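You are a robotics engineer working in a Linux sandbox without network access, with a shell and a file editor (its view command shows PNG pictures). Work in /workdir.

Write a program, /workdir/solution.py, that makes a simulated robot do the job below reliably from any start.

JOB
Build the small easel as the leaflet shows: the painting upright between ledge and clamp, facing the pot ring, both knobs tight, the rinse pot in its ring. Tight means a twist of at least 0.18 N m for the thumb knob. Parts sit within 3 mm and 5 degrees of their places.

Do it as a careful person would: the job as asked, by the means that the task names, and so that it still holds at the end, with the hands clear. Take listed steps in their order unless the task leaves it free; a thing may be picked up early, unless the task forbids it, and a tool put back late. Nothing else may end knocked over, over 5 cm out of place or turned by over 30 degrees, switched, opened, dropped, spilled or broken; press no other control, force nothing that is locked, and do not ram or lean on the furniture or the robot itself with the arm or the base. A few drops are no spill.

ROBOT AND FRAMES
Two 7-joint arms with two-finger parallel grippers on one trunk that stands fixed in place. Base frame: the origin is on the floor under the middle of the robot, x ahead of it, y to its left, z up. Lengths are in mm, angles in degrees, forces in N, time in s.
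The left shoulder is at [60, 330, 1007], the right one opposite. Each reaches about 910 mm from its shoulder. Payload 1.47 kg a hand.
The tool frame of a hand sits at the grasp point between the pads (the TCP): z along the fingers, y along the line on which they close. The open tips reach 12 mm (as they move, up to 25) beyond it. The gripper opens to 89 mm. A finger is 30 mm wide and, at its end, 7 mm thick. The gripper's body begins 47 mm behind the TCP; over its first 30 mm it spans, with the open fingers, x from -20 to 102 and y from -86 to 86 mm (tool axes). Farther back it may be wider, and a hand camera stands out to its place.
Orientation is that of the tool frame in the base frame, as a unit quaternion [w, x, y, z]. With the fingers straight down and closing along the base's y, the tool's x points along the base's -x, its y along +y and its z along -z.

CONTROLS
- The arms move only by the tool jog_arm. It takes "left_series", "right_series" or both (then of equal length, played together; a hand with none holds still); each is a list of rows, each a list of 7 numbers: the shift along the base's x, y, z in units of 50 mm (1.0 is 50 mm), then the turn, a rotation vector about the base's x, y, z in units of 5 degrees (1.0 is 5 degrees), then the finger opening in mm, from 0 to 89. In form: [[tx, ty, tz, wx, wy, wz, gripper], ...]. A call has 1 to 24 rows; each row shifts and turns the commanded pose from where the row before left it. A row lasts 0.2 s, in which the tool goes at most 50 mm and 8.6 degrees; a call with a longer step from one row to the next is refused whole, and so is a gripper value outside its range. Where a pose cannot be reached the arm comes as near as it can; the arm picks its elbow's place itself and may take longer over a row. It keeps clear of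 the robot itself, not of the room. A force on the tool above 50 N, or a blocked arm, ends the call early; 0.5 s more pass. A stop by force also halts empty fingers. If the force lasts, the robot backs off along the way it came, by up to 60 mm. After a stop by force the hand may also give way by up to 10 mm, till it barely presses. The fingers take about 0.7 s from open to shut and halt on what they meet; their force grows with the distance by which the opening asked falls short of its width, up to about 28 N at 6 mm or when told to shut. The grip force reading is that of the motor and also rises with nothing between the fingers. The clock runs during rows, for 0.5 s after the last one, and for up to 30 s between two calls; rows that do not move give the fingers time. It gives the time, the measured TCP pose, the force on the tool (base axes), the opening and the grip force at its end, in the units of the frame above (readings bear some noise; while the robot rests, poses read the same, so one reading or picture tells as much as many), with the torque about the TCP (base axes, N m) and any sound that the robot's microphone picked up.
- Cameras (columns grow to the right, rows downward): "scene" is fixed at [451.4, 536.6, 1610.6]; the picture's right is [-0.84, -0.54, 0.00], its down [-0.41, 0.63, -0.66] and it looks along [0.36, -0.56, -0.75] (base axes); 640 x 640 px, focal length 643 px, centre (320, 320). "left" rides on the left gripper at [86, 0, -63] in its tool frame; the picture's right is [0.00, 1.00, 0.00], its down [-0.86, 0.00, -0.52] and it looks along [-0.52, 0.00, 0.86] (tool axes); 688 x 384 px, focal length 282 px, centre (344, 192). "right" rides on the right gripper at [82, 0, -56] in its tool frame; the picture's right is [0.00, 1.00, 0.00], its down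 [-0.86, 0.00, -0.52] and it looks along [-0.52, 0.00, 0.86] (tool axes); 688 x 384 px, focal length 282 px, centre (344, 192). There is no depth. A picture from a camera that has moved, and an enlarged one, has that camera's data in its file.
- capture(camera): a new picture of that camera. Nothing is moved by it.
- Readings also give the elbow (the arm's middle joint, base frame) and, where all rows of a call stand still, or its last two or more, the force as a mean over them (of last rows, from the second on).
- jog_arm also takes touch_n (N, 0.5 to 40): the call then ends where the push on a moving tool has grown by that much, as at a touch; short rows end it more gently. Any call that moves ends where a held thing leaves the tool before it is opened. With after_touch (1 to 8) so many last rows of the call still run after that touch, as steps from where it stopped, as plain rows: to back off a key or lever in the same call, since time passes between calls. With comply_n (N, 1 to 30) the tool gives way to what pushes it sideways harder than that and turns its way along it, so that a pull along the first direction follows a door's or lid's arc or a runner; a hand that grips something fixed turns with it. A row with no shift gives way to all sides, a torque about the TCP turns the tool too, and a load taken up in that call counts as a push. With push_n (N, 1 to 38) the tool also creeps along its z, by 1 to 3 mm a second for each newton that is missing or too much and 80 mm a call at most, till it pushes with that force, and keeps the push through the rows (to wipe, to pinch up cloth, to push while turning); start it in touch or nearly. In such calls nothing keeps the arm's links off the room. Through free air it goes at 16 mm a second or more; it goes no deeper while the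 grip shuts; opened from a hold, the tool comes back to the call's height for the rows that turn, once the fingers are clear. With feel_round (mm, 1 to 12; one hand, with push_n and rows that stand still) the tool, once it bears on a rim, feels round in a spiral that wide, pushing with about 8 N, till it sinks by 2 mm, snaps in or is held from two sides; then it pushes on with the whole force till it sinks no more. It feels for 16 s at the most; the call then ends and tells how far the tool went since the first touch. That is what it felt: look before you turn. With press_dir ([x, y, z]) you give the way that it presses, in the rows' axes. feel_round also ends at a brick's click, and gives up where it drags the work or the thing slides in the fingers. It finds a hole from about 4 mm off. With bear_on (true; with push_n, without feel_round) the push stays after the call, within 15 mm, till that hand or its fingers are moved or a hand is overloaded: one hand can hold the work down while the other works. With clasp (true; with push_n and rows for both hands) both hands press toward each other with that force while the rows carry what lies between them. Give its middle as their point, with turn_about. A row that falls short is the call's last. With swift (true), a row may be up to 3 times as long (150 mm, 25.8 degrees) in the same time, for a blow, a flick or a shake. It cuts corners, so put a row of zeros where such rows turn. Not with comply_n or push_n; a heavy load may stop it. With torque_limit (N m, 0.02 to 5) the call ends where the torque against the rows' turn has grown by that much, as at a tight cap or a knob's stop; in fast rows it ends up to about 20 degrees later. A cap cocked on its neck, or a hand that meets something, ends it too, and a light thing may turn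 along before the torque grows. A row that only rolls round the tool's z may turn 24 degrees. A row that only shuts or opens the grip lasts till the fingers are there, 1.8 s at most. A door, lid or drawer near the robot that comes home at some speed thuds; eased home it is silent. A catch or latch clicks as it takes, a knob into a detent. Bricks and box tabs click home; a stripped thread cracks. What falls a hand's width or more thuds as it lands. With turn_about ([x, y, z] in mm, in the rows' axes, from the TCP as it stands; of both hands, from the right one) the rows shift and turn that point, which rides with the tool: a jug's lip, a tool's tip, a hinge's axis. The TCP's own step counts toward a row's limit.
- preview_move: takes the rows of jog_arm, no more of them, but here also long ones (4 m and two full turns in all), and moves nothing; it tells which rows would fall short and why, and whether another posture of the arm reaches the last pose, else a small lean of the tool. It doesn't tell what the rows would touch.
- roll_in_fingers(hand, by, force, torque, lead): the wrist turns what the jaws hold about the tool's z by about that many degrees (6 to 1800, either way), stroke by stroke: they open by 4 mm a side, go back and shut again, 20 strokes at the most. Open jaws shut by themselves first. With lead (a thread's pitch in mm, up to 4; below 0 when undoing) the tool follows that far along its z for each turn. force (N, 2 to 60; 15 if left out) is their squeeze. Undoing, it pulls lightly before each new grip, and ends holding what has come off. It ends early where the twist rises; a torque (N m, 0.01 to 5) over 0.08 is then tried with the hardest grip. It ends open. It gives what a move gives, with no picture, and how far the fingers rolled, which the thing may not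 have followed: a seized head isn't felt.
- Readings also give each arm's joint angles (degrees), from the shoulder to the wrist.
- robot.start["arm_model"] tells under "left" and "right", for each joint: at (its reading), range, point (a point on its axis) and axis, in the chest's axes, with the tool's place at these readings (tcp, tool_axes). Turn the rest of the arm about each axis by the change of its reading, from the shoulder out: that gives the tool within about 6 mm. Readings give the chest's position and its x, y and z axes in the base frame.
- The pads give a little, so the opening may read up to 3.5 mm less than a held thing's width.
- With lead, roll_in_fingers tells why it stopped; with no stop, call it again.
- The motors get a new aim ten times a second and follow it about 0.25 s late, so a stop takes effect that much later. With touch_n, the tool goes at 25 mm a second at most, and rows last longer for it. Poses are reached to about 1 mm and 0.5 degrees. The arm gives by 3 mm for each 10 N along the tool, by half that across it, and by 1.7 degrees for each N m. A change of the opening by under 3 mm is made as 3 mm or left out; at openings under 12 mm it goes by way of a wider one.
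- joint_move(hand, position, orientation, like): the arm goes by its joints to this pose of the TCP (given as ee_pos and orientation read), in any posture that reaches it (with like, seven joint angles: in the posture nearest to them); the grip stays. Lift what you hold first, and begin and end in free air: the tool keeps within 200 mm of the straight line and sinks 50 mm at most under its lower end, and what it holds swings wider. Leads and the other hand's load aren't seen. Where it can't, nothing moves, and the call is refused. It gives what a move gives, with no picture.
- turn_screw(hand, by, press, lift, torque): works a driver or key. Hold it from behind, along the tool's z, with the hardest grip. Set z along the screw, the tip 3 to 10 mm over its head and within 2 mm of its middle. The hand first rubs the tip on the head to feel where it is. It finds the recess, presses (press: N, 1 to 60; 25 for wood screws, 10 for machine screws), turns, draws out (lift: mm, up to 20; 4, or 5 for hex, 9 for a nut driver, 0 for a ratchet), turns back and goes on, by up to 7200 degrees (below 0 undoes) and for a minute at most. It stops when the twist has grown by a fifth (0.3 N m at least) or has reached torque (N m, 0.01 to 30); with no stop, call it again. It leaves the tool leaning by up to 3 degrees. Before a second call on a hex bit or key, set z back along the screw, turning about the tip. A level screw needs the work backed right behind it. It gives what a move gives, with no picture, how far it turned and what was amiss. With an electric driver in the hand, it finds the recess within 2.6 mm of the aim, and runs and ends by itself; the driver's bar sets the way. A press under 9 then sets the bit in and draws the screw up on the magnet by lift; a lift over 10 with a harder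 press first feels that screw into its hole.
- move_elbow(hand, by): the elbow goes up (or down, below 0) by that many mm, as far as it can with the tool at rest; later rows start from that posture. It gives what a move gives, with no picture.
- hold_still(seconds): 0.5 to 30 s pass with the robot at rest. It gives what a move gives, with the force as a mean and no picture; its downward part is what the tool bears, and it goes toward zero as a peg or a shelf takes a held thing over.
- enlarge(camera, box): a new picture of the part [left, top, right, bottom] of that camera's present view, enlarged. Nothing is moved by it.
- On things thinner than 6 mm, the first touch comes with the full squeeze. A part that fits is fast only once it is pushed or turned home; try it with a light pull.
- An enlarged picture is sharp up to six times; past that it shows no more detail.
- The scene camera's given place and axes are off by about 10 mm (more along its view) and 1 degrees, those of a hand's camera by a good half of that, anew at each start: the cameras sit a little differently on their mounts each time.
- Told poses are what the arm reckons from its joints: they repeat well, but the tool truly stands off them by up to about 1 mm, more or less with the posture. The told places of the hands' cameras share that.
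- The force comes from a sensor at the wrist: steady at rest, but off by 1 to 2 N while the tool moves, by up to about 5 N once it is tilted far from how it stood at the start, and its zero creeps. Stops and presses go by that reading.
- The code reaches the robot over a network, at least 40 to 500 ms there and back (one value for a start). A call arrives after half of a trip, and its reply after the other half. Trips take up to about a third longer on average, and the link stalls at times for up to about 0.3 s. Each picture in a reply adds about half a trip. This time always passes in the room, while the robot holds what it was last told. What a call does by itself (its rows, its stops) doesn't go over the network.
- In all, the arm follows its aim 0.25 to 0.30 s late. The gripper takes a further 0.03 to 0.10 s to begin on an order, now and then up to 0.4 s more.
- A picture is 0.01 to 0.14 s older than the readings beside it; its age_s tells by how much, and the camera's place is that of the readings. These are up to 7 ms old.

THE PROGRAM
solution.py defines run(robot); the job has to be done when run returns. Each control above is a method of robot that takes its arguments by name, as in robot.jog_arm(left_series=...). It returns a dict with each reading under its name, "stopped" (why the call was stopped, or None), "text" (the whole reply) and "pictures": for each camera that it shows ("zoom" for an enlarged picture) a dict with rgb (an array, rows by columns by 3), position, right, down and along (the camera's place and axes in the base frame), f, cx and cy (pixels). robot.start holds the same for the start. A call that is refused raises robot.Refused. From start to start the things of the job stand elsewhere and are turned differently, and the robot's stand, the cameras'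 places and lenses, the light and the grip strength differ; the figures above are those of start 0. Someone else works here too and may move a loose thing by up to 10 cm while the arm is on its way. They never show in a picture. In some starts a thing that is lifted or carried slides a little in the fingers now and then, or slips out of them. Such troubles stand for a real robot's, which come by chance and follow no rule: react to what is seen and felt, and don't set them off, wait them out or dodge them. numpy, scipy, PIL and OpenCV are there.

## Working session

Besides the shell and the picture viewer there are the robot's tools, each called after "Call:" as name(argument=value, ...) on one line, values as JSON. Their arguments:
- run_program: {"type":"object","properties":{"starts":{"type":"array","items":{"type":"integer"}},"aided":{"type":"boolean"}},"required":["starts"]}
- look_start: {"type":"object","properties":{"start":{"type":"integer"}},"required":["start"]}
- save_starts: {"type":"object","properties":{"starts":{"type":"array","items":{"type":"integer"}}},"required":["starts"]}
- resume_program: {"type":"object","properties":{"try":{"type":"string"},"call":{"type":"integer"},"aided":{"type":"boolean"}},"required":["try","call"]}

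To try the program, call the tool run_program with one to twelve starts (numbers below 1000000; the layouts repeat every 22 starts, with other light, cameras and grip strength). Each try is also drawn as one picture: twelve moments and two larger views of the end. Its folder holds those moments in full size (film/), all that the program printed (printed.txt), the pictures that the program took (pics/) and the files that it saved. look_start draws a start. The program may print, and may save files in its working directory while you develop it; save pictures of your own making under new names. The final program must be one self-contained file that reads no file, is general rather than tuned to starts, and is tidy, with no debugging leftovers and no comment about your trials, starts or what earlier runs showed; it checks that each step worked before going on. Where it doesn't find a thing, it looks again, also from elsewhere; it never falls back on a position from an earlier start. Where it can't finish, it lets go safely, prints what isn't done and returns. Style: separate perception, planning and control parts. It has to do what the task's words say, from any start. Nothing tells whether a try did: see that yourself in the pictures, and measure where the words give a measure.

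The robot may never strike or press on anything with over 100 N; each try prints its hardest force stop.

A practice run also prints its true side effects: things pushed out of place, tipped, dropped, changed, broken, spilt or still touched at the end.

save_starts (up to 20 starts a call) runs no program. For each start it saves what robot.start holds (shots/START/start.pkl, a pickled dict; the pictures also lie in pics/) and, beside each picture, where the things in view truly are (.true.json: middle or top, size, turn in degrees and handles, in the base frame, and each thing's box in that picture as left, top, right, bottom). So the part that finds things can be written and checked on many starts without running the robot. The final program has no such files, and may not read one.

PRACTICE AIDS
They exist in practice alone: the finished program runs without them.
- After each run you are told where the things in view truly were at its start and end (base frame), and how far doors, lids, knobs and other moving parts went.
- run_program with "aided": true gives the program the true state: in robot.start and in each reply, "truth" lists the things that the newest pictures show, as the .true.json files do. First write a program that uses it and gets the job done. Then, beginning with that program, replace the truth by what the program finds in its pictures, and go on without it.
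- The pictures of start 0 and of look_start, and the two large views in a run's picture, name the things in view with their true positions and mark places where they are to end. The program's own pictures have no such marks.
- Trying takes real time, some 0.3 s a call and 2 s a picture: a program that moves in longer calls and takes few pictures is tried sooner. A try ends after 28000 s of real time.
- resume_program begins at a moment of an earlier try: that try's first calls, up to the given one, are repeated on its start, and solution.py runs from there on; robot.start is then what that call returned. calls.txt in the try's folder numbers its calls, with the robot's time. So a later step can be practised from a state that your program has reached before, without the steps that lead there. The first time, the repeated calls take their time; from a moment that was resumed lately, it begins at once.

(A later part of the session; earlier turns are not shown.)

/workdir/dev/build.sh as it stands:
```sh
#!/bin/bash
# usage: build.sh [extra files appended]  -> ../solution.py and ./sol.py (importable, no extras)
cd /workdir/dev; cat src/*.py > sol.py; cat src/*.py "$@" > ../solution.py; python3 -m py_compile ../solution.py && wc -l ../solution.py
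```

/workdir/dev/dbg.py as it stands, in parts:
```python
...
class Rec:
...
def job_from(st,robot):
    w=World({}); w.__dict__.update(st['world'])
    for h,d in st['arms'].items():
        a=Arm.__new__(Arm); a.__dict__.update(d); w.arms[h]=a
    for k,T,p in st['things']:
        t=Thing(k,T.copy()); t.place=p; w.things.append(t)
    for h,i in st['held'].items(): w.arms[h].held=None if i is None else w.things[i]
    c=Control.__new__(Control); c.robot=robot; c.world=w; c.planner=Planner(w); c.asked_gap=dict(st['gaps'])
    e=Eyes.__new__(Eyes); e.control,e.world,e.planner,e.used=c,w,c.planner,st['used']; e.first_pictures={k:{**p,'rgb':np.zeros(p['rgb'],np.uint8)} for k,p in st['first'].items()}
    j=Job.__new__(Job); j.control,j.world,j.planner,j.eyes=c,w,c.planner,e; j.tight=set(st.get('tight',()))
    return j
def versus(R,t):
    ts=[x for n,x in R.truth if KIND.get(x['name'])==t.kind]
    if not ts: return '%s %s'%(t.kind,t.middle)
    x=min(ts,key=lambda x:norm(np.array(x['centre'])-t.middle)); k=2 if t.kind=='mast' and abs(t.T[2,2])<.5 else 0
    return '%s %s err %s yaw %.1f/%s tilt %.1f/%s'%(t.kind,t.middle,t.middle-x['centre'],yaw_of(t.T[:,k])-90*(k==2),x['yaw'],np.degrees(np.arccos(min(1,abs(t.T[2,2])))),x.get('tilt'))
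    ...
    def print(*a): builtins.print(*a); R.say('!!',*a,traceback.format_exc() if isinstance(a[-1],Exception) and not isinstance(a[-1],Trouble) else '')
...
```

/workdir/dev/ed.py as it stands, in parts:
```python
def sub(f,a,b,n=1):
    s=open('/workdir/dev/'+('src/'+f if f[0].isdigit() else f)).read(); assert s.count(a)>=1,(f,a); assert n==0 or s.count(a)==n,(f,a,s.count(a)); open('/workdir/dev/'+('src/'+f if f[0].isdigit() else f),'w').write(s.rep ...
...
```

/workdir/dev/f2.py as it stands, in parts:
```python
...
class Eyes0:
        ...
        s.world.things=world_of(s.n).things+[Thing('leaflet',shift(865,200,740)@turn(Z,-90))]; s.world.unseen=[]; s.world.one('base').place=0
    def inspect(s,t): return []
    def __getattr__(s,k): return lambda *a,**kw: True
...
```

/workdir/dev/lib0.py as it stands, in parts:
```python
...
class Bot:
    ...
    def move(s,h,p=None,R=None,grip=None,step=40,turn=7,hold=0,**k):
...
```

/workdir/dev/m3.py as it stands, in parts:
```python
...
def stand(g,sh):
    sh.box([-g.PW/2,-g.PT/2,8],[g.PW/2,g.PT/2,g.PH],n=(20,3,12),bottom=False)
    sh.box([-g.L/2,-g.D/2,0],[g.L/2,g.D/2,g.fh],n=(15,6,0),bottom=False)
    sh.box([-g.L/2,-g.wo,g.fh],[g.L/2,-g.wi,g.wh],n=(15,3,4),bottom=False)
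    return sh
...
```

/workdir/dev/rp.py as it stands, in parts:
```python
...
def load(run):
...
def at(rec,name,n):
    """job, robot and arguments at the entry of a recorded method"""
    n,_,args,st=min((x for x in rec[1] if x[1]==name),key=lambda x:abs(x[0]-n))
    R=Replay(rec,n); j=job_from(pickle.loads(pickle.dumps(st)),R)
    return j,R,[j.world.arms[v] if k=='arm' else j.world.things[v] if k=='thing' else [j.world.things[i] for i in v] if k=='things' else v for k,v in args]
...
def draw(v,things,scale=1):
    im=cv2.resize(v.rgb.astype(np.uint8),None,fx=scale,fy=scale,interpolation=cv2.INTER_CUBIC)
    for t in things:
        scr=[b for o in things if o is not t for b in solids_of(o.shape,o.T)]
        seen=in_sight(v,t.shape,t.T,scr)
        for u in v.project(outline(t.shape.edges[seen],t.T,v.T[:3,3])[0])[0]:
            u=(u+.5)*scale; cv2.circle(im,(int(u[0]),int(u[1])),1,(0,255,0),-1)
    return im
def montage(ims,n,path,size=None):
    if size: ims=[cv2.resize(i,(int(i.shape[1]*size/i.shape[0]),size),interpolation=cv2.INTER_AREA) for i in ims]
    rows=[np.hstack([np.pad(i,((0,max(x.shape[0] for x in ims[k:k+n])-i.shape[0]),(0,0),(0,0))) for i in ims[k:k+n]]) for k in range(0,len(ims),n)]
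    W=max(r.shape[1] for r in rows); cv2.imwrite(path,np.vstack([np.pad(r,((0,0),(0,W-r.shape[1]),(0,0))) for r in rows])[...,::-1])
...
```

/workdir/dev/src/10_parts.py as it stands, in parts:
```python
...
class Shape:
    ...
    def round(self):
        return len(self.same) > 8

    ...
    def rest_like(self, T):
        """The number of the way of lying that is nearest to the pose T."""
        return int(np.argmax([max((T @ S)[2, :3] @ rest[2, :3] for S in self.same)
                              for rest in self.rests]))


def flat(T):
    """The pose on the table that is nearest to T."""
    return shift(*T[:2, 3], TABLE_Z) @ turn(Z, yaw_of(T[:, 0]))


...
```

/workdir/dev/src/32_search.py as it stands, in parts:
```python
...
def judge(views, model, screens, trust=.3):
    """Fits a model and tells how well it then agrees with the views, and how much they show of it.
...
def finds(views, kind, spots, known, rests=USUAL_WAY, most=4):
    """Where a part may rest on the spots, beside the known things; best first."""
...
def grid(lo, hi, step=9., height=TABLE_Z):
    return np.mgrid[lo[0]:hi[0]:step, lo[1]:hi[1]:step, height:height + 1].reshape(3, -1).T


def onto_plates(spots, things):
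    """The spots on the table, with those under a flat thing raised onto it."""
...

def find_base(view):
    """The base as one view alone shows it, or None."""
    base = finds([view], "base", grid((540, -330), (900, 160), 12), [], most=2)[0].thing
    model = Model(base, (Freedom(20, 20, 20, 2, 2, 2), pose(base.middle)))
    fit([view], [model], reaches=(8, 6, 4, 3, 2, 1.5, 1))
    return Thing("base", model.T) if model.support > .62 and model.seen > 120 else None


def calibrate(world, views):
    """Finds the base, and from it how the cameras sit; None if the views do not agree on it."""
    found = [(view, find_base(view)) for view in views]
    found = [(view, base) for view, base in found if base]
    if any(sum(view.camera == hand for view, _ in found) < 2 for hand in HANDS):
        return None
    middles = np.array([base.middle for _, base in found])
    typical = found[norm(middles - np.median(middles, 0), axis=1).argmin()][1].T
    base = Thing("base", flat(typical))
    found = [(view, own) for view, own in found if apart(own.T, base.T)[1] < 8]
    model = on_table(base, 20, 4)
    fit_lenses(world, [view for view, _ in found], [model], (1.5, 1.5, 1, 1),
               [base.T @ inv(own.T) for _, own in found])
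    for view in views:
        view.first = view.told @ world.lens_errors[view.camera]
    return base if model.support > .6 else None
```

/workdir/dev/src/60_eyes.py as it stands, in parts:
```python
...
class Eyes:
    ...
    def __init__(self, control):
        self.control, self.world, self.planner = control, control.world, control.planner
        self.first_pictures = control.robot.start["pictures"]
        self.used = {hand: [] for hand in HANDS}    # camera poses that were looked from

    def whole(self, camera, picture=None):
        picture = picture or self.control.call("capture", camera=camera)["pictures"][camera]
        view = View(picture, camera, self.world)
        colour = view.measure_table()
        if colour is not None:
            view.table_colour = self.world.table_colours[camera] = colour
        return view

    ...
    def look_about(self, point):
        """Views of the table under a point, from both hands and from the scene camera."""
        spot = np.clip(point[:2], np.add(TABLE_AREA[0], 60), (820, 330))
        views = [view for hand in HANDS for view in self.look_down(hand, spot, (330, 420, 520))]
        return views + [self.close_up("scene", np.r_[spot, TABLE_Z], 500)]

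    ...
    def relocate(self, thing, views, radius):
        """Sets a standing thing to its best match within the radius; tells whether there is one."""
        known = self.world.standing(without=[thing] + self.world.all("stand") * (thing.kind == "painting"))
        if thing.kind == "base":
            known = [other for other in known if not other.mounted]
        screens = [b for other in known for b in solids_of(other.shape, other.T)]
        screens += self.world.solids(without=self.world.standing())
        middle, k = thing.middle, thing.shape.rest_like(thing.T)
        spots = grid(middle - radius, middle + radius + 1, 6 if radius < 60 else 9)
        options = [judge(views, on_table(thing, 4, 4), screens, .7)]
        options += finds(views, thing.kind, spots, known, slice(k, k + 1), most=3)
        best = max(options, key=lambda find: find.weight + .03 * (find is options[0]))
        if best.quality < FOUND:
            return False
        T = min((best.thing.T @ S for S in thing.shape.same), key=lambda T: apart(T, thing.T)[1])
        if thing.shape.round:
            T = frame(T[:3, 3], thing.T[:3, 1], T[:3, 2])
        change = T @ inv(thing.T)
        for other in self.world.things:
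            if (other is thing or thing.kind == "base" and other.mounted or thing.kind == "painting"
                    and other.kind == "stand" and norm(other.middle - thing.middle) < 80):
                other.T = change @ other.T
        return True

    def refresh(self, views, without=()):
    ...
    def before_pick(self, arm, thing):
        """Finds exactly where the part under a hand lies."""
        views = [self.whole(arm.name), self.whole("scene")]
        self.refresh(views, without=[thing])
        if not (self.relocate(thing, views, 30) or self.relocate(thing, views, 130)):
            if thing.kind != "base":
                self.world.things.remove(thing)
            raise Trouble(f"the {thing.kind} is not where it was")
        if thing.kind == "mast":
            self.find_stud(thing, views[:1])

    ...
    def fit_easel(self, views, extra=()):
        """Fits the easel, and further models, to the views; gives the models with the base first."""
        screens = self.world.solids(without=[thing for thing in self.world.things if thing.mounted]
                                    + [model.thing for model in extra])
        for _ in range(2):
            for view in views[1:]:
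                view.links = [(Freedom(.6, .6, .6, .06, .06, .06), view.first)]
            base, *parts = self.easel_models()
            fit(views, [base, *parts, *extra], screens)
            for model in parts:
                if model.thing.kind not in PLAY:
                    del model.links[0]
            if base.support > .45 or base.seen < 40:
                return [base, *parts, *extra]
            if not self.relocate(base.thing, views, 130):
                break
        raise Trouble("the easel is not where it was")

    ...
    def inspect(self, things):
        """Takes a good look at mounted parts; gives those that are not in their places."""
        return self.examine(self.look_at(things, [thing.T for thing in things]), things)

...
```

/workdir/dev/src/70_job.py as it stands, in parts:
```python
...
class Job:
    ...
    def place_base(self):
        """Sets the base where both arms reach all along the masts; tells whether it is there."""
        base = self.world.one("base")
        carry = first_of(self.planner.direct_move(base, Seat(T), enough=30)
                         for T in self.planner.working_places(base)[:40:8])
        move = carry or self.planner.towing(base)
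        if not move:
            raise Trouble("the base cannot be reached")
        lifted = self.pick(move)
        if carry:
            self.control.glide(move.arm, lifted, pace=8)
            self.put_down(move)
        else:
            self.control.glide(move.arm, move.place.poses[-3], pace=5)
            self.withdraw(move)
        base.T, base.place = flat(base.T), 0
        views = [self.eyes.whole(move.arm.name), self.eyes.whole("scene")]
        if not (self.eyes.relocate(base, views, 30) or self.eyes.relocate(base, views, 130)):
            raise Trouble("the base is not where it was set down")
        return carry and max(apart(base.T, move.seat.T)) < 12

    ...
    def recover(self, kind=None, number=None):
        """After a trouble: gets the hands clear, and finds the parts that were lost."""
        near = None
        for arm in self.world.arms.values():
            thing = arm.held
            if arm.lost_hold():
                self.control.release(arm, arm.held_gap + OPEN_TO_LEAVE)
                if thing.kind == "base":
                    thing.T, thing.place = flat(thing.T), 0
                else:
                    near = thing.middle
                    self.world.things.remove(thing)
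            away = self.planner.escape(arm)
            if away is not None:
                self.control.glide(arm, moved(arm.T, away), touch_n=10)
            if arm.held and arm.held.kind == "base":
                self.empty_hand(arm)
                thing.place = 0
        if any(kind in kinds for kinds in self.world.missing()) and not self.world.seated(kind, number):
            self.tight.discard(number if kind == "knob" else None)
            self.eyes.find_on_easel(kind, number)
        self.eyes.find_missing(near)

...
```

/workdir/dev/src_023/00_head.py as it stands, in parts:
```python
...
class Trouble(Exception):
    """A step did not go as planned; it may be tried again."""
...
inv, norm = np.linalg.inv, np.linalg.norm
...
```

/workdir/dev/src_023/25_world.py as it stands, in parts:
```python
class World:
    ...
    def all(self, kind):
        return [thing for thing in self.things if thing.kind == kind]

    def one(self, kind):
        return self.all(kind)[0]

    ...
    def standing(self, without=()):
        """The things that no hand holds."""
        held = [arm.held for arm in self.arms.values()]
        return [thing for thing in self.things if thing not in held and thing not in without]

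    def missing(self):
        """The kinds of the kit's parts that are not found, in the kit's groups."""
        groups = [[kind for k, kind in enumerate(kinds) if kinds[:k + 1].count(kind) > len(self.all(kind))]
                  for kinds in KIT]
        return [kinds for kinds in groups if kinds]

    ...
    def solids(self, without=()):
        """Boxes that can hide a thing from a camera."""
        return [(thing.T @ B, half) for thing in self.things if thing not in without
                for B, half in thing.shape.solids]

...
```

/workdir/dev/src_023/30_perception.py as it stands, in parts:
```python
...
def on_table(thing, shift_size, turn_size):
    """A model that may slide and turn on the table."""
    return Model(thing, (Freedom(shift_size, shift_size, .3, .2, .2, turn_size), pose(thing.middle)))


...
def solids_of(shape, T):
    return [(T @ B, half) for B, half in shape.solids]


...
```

```bash
cd /workdir/dev; export OMP_NUM_THREADS=1 OPENBLAS_NUM_THREADS=1; ./build.sh dbg.py; cat > t33.py <<'EOF'
from rp import *
rec=load('023_start22')
j,R,(arm,thing)=at(rec,'before_pick',41)
views=[j.eyes.whole(arm.name),j.eyes.whole('scene')]
print(versus(R,thing))
montage([draw(v,j.world.things) for v in views],2,'/tmp/a.png',640)
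known=j.world.standing(without=[thing])
for kn in (known,[]):
    t=time.time()
    fs=finds(views,'base',grid(thing.middle-130,thing.middle+131,9),kn,slice(0,1),most=3)
    print([(round(f.quality,2),round(f.share,2),versus(R,f.thing)) for f in fs],time.time()-t)
EOF
python3 t33.py
```

```text
2610 ../solution.py
base [821.5 -89.7 768.7] err [133.5  -1.7  -0.3] yaw 26.2/-61.0 tilt 0.0/0
[] 1.3544678688049316
[(np.float64(0.24), 0.45, 'base [699.  -81.7 768.6] err [11.   6.3 -0.4] yaw -61.3/-61.0 tilt 0.0/0'), (np.float64(0.14), 0.44, 'base [ 711.8 -191.   768.8] err [  23.8 -103.    -0.2] yaw 90.0/-61.0 tilt 0.0/0'), (np.float64(0.15), 0.49, 'base [ 711.7 -161.5  768.8] err [ 23.7 -73.5  -0.2] yaw 90.6/-61.0 tilt 0.0/0')] 0.6980960369110107
```

View /tmp/a.png

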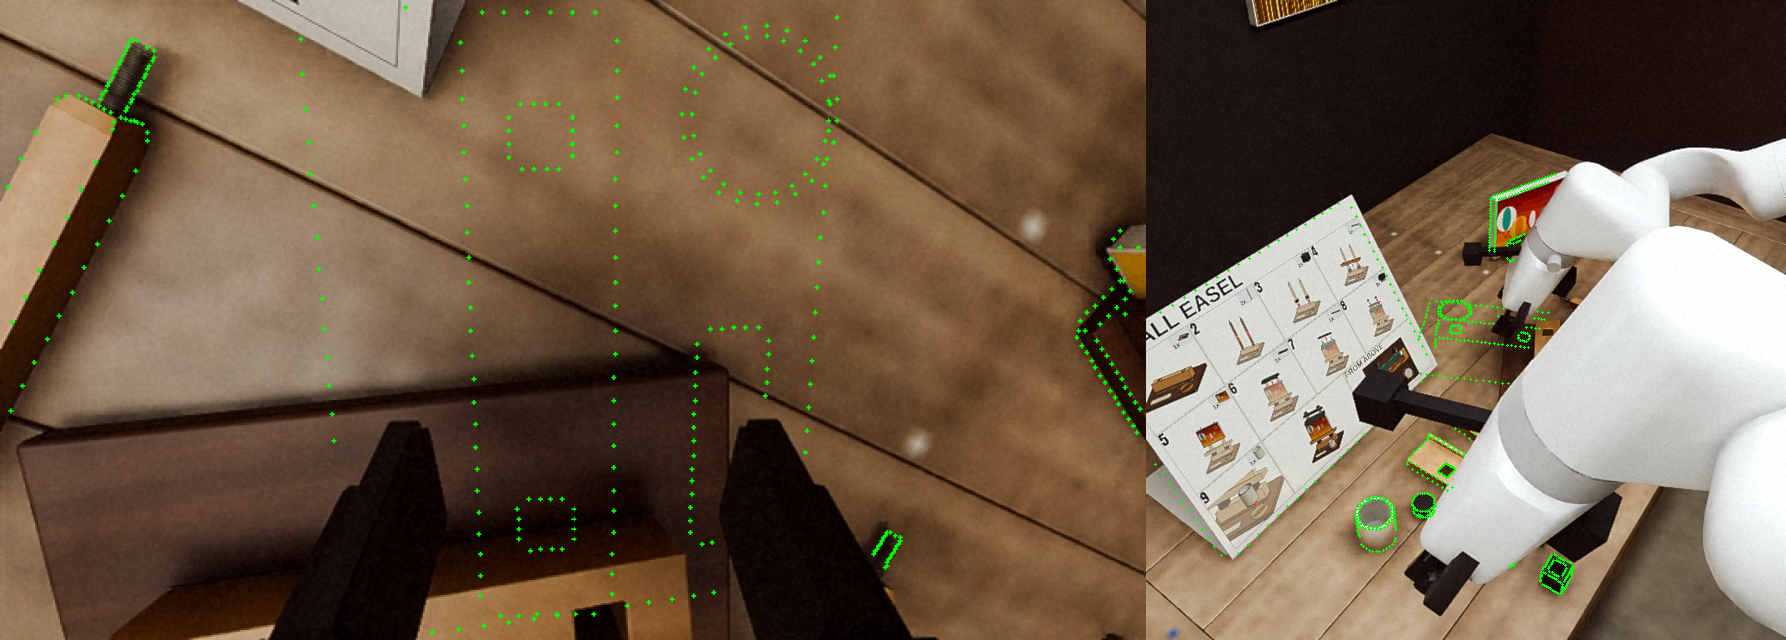

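```bash
cd /workdir/dev; export OMP_NUM_THREADS=1 OPENBLAS_NUM_THREADS=1; cat > /tmp/e.py <<'EOF'
from ed import *
sub('60_eyes.py','''        known = self.world.standing(without=[thing] + self.world.all("stand") * (thing.kind == "painting"))
        if thing.kind == "base":
            known = [other for other in known if not other.mounted]
        screens = [b for other in known for b in solids_of(other.shape, other.T)]
        screens += self.world.solids(without=self.world.standing())
        middle, k = thing.middle, thing.shape.rest_like(thing.T)
        spots = grid(middle - radius, middle + radius + 1, 6 if radius < 60 else 9)
        options = [judge(views, on_table(thing, 4, 4), screens, .7)]
        options += finds(views, thing.kind, spots, known, slice(k, k + 1), most=3)
''','''        along = self.world.going_with(thing)
        known = [] if thing.kind == "base" else self.world.standing(without=along)
        middle, k = thing.middle, thing.shape.rest_like(thing.T)
        spots = onto_plates(grid(middle - radius, middle + radius + 1, 6 if radius < 60 else 9), known)
        options = [judge(views, on_table(thing, 4, 4), self.world.solids(without=along), .7)]
        options += finds(views, thing.kind, spots, known, slice(k, k + 1), most=3)
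''')
sub('60_eyes.py','''        for other in self.world.things:
            if (other is thing or thing.kind == "base" and other.mounted or thing.kind == "painting"
                    and other.kind == "stand" and norm(other.middle - thing.middle) < 80):
                other.T = change @ other.T
        return True
''','''        for other in along:
            other.T = change @ other.T
        return True

    def find_base(self, views):
        """Follows the base to where the views show it; if they do not, it counts as lost."""
        self.base_lost = not any(self.relocate(self.world.one("base"), views, radius)
                                 for radius in (30, 130, 260))
        if self.base_lost:
            raise Trouble("the base is not where it was")
''')
sub('25_world.py','''    def missing(self):''','''    def going_with(self, thing):
        """A thing and those that move along when it is pushed."""
        if thing.kind == "base":
            return [other for other in self.things if other.mounted or other is thing]
        stands = self.all("stand") if thing.kind == "painting" else []
        return [thing] + [stand for stand in stands if norm(stand.middle - thing.middle) < 80]

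    def missing(self):''')
sub('60_eyes.py','''        if not (self.relocate(thing, views, 30) or self.relocate(thing, views, 130)):
            if thing.kind != "base":
                self.world.things.remove(thing)
''','''        if thing.kind == "base":
            self.find_base(views)
        elif not (self.relocate(thing, views, 30) or self.relocate(thing, views, 130)):
            self.world.things.remove(thing)
''')
sub('60_eyes.py','''            if not self.relocate(base.thing, views, 130):
                break
        raise Trouble("the easel is not where it was")''','''            self.find_base(views)
        raise Trouble("the easel is not seen well")''')
sub('60_eyes.py','''# camera poses that were looked from
''','''# camera poses that were looked from
        self.base_lost = False
''')
sub('70_job.py','''        views = [self.eyes.whole(move.arm.name), self.eyes.whole("scene")]
        if not (self.eyes.relocate(base, views, 30) or self.eyes.relocate(base, views, 130)):
            raise Trouble("the base is not where it was set down")
''','''        self.eyes.find_base([self.eyes.whole(move.arm.name), self.eyes.whole("scene")])
''')
sub('70_job.py','''                    thing.T, thing.place = flat(thing.T), 0
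                else:''','''                    thing.T, thing.place, self.eyes.base_lost = flat(thing.T), 0, True
                else:''')
sub('70_job.py','''        if any(kind in kinds for kinds in self.world.missing()) and not''','''        if self.eyes.base_lost:
            self.eyes.find_base(self.eyes.look_about(self.world.one("base").middle))
        if any(kind in kinds for kinds in self.world.missing()) and not''')
sub('32_search.py','def find_base(view):','def base_in(view):')
sub('32_search.py','found = [(view, find_base(view)) for view in views]','found = [(view, base_in(view)) for view in views]')
sub('dbg.py',"e.first_pictures={k:","e.base_lost=False; e.first_pictures={k:")
sub('f2.py',"    def inspect(s,t): return []","    base_lost=False\n    def inspect(s,t): return []")
EOF
PYTHONPATH=. python3 /tmp/e.py; ./build.sh dbg.py; (python3 f2.py 0 1 2 3 4 5 6 7 8 9 > /tmp/f2a.txt 2>&1 & python3 f2.py 10 11 12 13 14 15 16 17 18 19 > /tmp/f2b.txt 2>&1; wait); cat /tmp/f2a.txt /tmp/f2b.txt | cut -c1-330
```

```text
2620 ../solution.py
The easel is built.
0 [605. -74.] 25 bas>:l13 mas:l3 mas:r2 spa:l2 spa:l3 led:l5 pai^30:r8 cla:r1 rai:r2 kno:l1 J7=-52 kno:l1 J7=-60 [relay pot 6s] pot>:l1 pot:r3 n:l1.2 n:l1.1 n:r0.9 n:r0.9 calls 215 sim 375 real 28
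The easel is built.
1 [ 605. -116.] 30 bas>:r1 mas:l2 mas:r2 spa:l2 spa:r2 led:l5 pai^14:r4 cla:r1 rai:r2 kno:l2 J7=-60 [relay knob 1s] kno>:l2 kno:l2 J7=-70 [relay pot 5s] pot>:l1 pot:r2 n:l1.2 n:r1.0 n:r0.9 n:r0.9 calls 232 sim 401 real 34
The easel is built.
2 [ 605. -104.] 30 bas>:l6 mas:l3 mas:r2 spa:l2 spa:r2 led:l5 pai^18:r5 cla:r1 rai:r2 kno:l2 J7=-60 kno:l1 J7=-70 [relay pot 5s] pot>:l1 pot:r2 n:l1.2 n:r1.0 n:r0.9 n:r0.9 calls 218 sim 380 real 31
The easel is built.
3 [ 605. -104.] 25 bas>:r2 mas:l2 mas:r2 spa:l2 spa:r2 led:l5 pai^14:r4 cla:r1 rai:r2 kno:l2 J7=-52 kno:l1 J7=-62 [relay pot 5s] pot>:l1 pot:r2 n:l1.2 n:l1.1 n:r0.9 n:r0.9 calls 218 sim 382 real 32
The easel is built.
4 [ 605. -104.] 20 bas>:r1 mas:r2 mas:r4 spa:l2 spa:r2 led:l5 pai^26:r7 cla:r1 rai:r2 kno:l3 J7=-47 kno:l3 J7=-55 [relay pot 5s] pot>:l1 pot:r4 n:l1.5 n:r1.1 n:r1.0 n:r0.9 calls 216 sim 377 real 31
The easel is built.
5 [605. -92.] 30 bas>:r2 mas:l2 mas:r2 spa:l2 spa:r2 led:l5 pai^10:r4 cla:r1 rai:r2 kno:l1 J7=-57 kno:l1 J7=-67 [relay pot 4s] pot>:l1 pot:r2 n:l1.2 n:r1.1 n:r0.9 n:r0.9 calls 216 sim 375 real 32
The easel is built.
6 [605. -92.] 25 bas>:r2 mas:r3 [relay mast 1s] mas>:l2 mas:l4 spa:l2 spa:r2 led:l5 pai:r7 cla:r1 rai:r2 kno:l2 J7=-52 kno:l5 J7=-60 [relay pot 6s] pot>:l1 pot:r2 n:l1.2 n:l1.1 n:r0.9 n:r0.9 calls 227 sim 394 real 29
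The easel is built.
7 [605. -86.] 20 bas>:r1 mas:r2 mas:l4 spa:l2 spa:l2 led:l5 pai^18:r5 cla:r1 rai:r2 kno:l2 J7=-115 kno:l1 J7=-55 [relay pot 5s] pot>:l1 pot:r5 n:l1.4 n:l1.1 n:r0.9 n:r0.9 calls 215 sim 374 real 33
The easel is built.
8 [605. -92.] 25 bas>:l6 mas:l3 mas:r2 spa:l2 spa:l2 led:l5 pai:r10 cla:r1 rai:r2 kno:l2 J7=-52 kno:l1 J7=-63 [relay pot 5s] pot>:l1 pot:r3 n:l1.2 n:l1.1 n:r0.9 n:r0.9 calls 218 sim 378 real 26
The easel is built.
9 [605. -98.] 30 bas>:l2 mas:l2 mas:r2 spa:l2 spa:r2 led:l5 pai^14:r4 cla:r1 rai:r2 kno:l1 J7=-57 kno:l2 J7=-45 [relay pot 5s] pot>:l1 pot:r2 n:l1.2 n:r1.1 n:r0.9 n:r0.9 calls 217 sim 375 real 32
The easel is built.
10 [605. -86.] 20 bas>:r1 mas:r2 mas:r4 spa:l2 spa:l2 led:l5 pai:r6 cla:r1 rai:r2 kno:l2 J7=-47 kno:l1 J7=-55 [relay pot 5s] pot>:l1 pot:r2 n:l1.4 n:l1.1 n:r0.9 n:r0.9 calls 218 sim 377 real 27
The easel is built.
11 [605. -86.] 25 bas>:l8 mas:r3 [relay mast 1s] mas>:r5 mas:r2 spa:l2 spa:r2 led:l6 pai^30:r8 cla:r1 rai:r2 kno:l2 J7=-52 kno:l1 J7=-60 [relay pot 6s] pot>:l1 pot:r3 n:l1.2 n:l1.1 n:r0.9 n:r0.9 calls 232 sim 406 real 29
The easel is built.
12 [605. -86.] 25 bas>:r3 bas>:r1 mas:l3 mas:r2 spa:l2 spa:r2 led:l5 pai:r7 cla:r1 rai:r2 kno:l2 J7=-52 kno:l1 J7=-60 [relay pot 5s] pot>:l1 pot:r4 n:l1.2 n:l1.1 n:r0.9 n:r0.9 calls 224 sim 387 real 28
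The easel is built.
13 [595. -98.] 25 bas>:r2 mas:r2 mas:r5 spa:l3 spa:r2 led:l6 pai:r8 cla:r1 rai:r2 kno:l2 J7=-55 [relay knob 1s] kno>:l3 kno:l2 J7=-107 [relay pot 5s] pot>:l1 pot:r2 n:l1.2 n:l1.1 n:r0.9 n:r0.9 calls 237 sim 411 real 32
The easel is built.
14 [605. -98.] 25 bas>:r3 bas>:r2 mas:r2 mas:r6 spa:l2 spa:r2 led:l5 pai^22:r6 cla:r1 rai:r2 kno:l2 J7=-52 kno:l1 J7=-63 [relay pot 4s] pot>:l1 pot:r5 n:l1.2 n:l1.1 n:r0.9 n:r0.9 calls 224 sim 392 real 31
The easel is built.
15 [605. -92.] 20 bas>:r1 mas:r2 mas:l4 spa:l2 spa:r2 led:l5 pai:r6 cla:r1 rai:r2 kno:l2 J7=-47 kno:l1 J7=-55 [relay pot 10s] pot>:l1 pot:r3 n:l1.4 n:l1.1 n:r0.9 n:r0.9 calls 215 sim 376 real 34
The easel is built.
16 [605. -80.] 25 bas>:r1 mas:l3 mas:r2 spa:l2 spa:l2 led:l5 pai^26:r7 cla:r1 rai:r2 kno:l2 J7=-50 kno:l1 J7=-37 [relay pot 5s] pot>:l1 pot:r4 n:l1.2 n:l1.1 n:r0.9 n:r0.9 calls 214 sim 374 real 27
The easel is built.
17 [ 605. -110.] 25 bas>:l9 mas:l2 mas:r2 spa:l2 spa:l3 led:l5 pai^22:r6 cla:r1 rai:r2 kno:l2 J7=-55 kno:l1 J7=-65 [relay pot 5s] pot>:l1 pot:r3 n:l1.2 n:l1.1 n:r0.9 n:r0.9 calls 221 sim 385 real 31
The easel is built.
18 [605. -80.] 25 bas>:r2 mas:l2 mas:r2 spa:l2 spa:r2 led:l5 pai^26:r7 cla:r1 rai:r2 kno:l2 J7=-52 kno:l1 J7=-60 [relay pot 5s] pot>:l1 pot:r3 n:l1.2 n:l1.1 n:r0.9 n:r0.9 calls 220 sim 386 real 28
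The easel is built.
19 [ 605. -104.] 30 bas>:r1 mas:l2 mas:r2 spa:l2 spa:r2 led:l5 pai:r12 cla:r1 rai:r2 kno:l2 J7=-60 kno:l1 J7=-70 [relay pot 4s] pot>:l1 pot:r3 n:l1.2 n:r1.1 n:r0.9 n:r0.9 calls 216 sim 379 real 26
```

```bash
cd /workdir/dev; cp -r src src_024
```

```text
(no output)
```

Call:
run_program(starts=[46,52,55,58])

```text
start 46: the program ran to its end; ended at 1155 s after 465 calls; force stops 0; side effects: none; picture: runs/024_start46/film.png
truly, at the start (base frame, mm): easel base middle [684.0, -106.0, 769.0], turned -78.0 degrees; easel mast middle [684.0, 71.0, 748.0], turned -98.0 degrees; spacer block middle [527.0, 168.0, 753.0], turned -111.0 degrees; easel mast middle [770.0, -277.0, 748.0], turned -90.0 degrees; spacer block middle [571.0, 307.0, 753.0], turned -101.0 degrees; canvas ledge middle [699.0, 148.0, 750.0], turned -3.0 degrees; balloon painting middle [837.0, -478.0, 813.0], turned -125.0 degrees; canvas clamp middle [638.0, -347.0, 750.0], turned 11.0 degrees; head rail middle [638.0, -471.0, 747.0], turned -21.0 degrees; rinse pot middle [762.0, 235.0, 765.0], turned -117.0 degrees; thumb knob middle [650.0, 217.0, 749.0], turned -93.0 degrees; thumb knob middle [654.0, 306.0, 749.0], turned -55.0 degrees
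truly, at the end (base frame, mm): easel base middle [605.0, -104.0, 769.0], turned 30.0 degrees; easel mast middle [632.0, -41.0, 889.0], turned -60.0 degrees; spacer block middle [544.0, -109.0, 807.0], turned -150.0 degrees; easel mast middle [537.0, -95.0, 889.0], turned 30.0 degrees; spacer block middle [640.0, -54.0, 807.0], turned -60.0 degrees; canvas ledge middle [594.0, -84.0, 832.0], turned 30.0 degrees; balloon painting middle [591.0, -81.0, 901.0], turned 30.0 degrees; canvas clamp middle [580.0, -61.0, 966.0], turned 30.0 degrees; head rail middle [573.0, -49.0, 1002.0], turned 30.0 degrees; rinse pot middle [693.0, -117.0, 781.0], turned 94.0 degrees; thumb knob middle [620.0, -19.0, 1017.0], turned -134.0 degrees
Trouble: the pot slipped out of the right hand
Trouble: the pot slipped out of the right hand
The easel is built.

start 52: the program ran to its end; ended at 993 s after 414 calls; force stops 0; side effects: none; picture: runs/024_start52/film.png
truly, at the start (base frame, mm): easel base middle [707.0, -102.0, 769.0], turned -74.0 degrees; easel mast middle [685.0, 81.0, 748.0], turned -92.0 degrees; spacer block middle [534.0, 143.0, 753.0], turned -58.0 degrees; easel mast middle [709.0, -278.0, 748.0], turned -91.0 degrees; spacer block middle [534.0, 218.0, 753.0], turned -118.0 degrees; canvas ledge middle [735.0, 145.0, 750.0], turned 5.0 degrees; balloon painting middle [928.0, -420.0, 813.0], turned -54.0 degrees; canvas clamp middle [740.0, -355.0, 750.0], turned -15.0 degrees; head rail middle [598.0, -452.0, 747.0], turned -8.0 degrees; rinse pot middle [775.0, 272.0, 765.0], turned -67.0 degrees; thumb knob middle [657.0, 228.0, 749.0], turned -56.0 degrees; thumb knob middle [637.0, 280.0, 749.0], turned -93.0 degrees
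truly, at the end (base frame, mm): easel base middle [607.0, -92.0, 769.0], turned 25.0 degrees; easel mast middle [640.0, -30.0, 889.0], turned -66.0 degrees; spacer block middle [546.0, -91.0, 807.0], turned -65.0 degrees; easel mast middle [541.0, -76.0, 891.0], turned 24.0 degrees; spacer block middle [646.0, -45.0, 807.0], turned -65.0 degrees; canvas ledge middle [598.0, -70.0, 832.0], turned 25.0 degrees; balloon painting middle [597.0, -66.0, 901.0], turned 25.0 degrees; canvas clamp middle [588.0, -45.0, 966.0], turned 25.0 degrees; head rail middle [582.0, -33.0, 1002.0], turned 25.0 degrees; rinse pot middle [695.0, -113.0, 781.0], turned -3.0 degrees; thumb knob middle [532.0, -52.0, 1019.0], turned -69.0 degrees; thumb knob middle [631.0, -7.0, 1017.0], turned -147.0 degrees
Trouble: the ledge could not be gripped
Trouble: the ledge lies elsewhere
The easel is built.

start 55: the program ran to its end; ended at 1116 s after 426 calls; force stops 0; side effects: none; picture: runs/024_start55/film.png
truly, at the start (base frame, mm): easel base middle [729.0, -106.0, 769.0], turned -74.0 degrees; easel mast middle [733.0, 67.0, 748.0], turned -93.0 degrees; spacer block middle [527.0, 139.0, 753.0], turned -105.0 degrees; easel mast middle [671.0, -280.0, 748.0], turned -92.0 degrees; spacer block middle [617.0, 229.0, 753.0], turned -72.0 degrees; canvas ledge middle [754.0, 148.0, 750.0], turned -5.0 degrees; balloon painting middle [907.0, -341.0, 813.0], turned -129.0 degrees; canvas clamp middle [587.0, -343.0, 750.0], turned 5.0 degrees; head rail middle [745.0, -476.0, 747.0], turned -27.0 degrees; rinse pot middle [733.0, 286.0, 765.0], turned -104.0 degrees; thumb knob middle [675.0, 220.0, 749.0], turned -83.0 degrees; thumb knob middle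 [647.0, 304.0, 749.0], turned -119.0 degrees; canvas stand middle [907.0, -341.0, 760.0], turned -129.0 degrees
truly, at the end (base frame, mm): easel base middle [604.0, -87.0, 769.0], turned 25.0 degrees; easel mast middle [537.0, -71.0, 889.0], turned -65.0 degrees; spacer block middle [543.0, -86.0, 807.0], turned -155.0 degrees; spacer block middle [644.0, -40.0, 807.0], turned -65.0 degrees; canvas ledge middle [595.0, -65.0, 832.0], turned 25.0 degrees; balloon painting middle [594.0, -61.0, 901.0], turned 25.0 degrees; rinse pot middle [692.0, -107.0, 781.0], turned 77.0 degrees
Trouble: the base slipped out of the left hand
The easel is built.

start 58: the program ran to its end; ended at 1031 s after 474 calls; force stops 0; side effects: none; picture: runs/024_start58/film.png
truly, at the start (base frame, mm): easel base middle [736.0, -107.0, 769.0], turned -94.0 degrees; easel mast middle [720.0, 59.0, 748.0], turned -92.0 degrees; spacer block middle [554.0, 221.0, 753.0], turned -106.0 degrees; easel mast middle [655.0, -273.0, 748.0], turned -90.0 degrees; spacer block middle [593.0, 333.0, 753.0], turned -116.0 degrees; canvas ledge middle [657.0, 127.0, 750.0], turned -1.0 degrees; balloon painting middle [888.0, -336.0, 813.0], turned -103.0 degrees; canvas clamp middle [630.0, -342.0, 750.0], turned 0.0 degrees; head rail middle [645.0, -447.0, 747.0], turned 32.0 degrees; rinse pot middle [758.0, 249.0, 765.0], turned -64.0 degrees; thumb knob middle [648.0, 203.0, 749.0], turned -98.0 degrees; thumb knob middle [649.0, 269.0, 749.0], turned -71.0 degrees
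truly, at the end (base frame, mm): easel base middle [606.0, -99.0, 769.0], turned 25.0 degrees; easel mast middle [539.0, -83.0, 889.0], turned -65.0 degrees; spacer block middle [546.0, -98.0, 807.0], turned -65.0 degrees; easel mast middle [639.0, -37.0, 889.0], turned 25.0 degrees; spacer block middle [646.0, -52.0, 807.0], turned -65.0 degrees; canvas ledge middle [597.0, -77.0, 832.0], turned 25.0 degrees; balloon painting middle [595.0, -74.0, 901.0], turned 25.0 degrees; canvas clamp middle [586.0, -53.0, 966.0], turned 25.0 degrees; head rail middle [579.0, -40.0, 1002.0], turned 25.0 degrees; rinse pot middle [693.0, -118.0, 781.0], turned 130.0 degrees; thumb knob middle [529.0, -61.0, 1017.0], turned -168.0 degrees; thumb knob middle [628.0, -15.0, 1017.0], turned -159.0 degrees
Trouble: the pot lies elsewhere
The easel is built.
```

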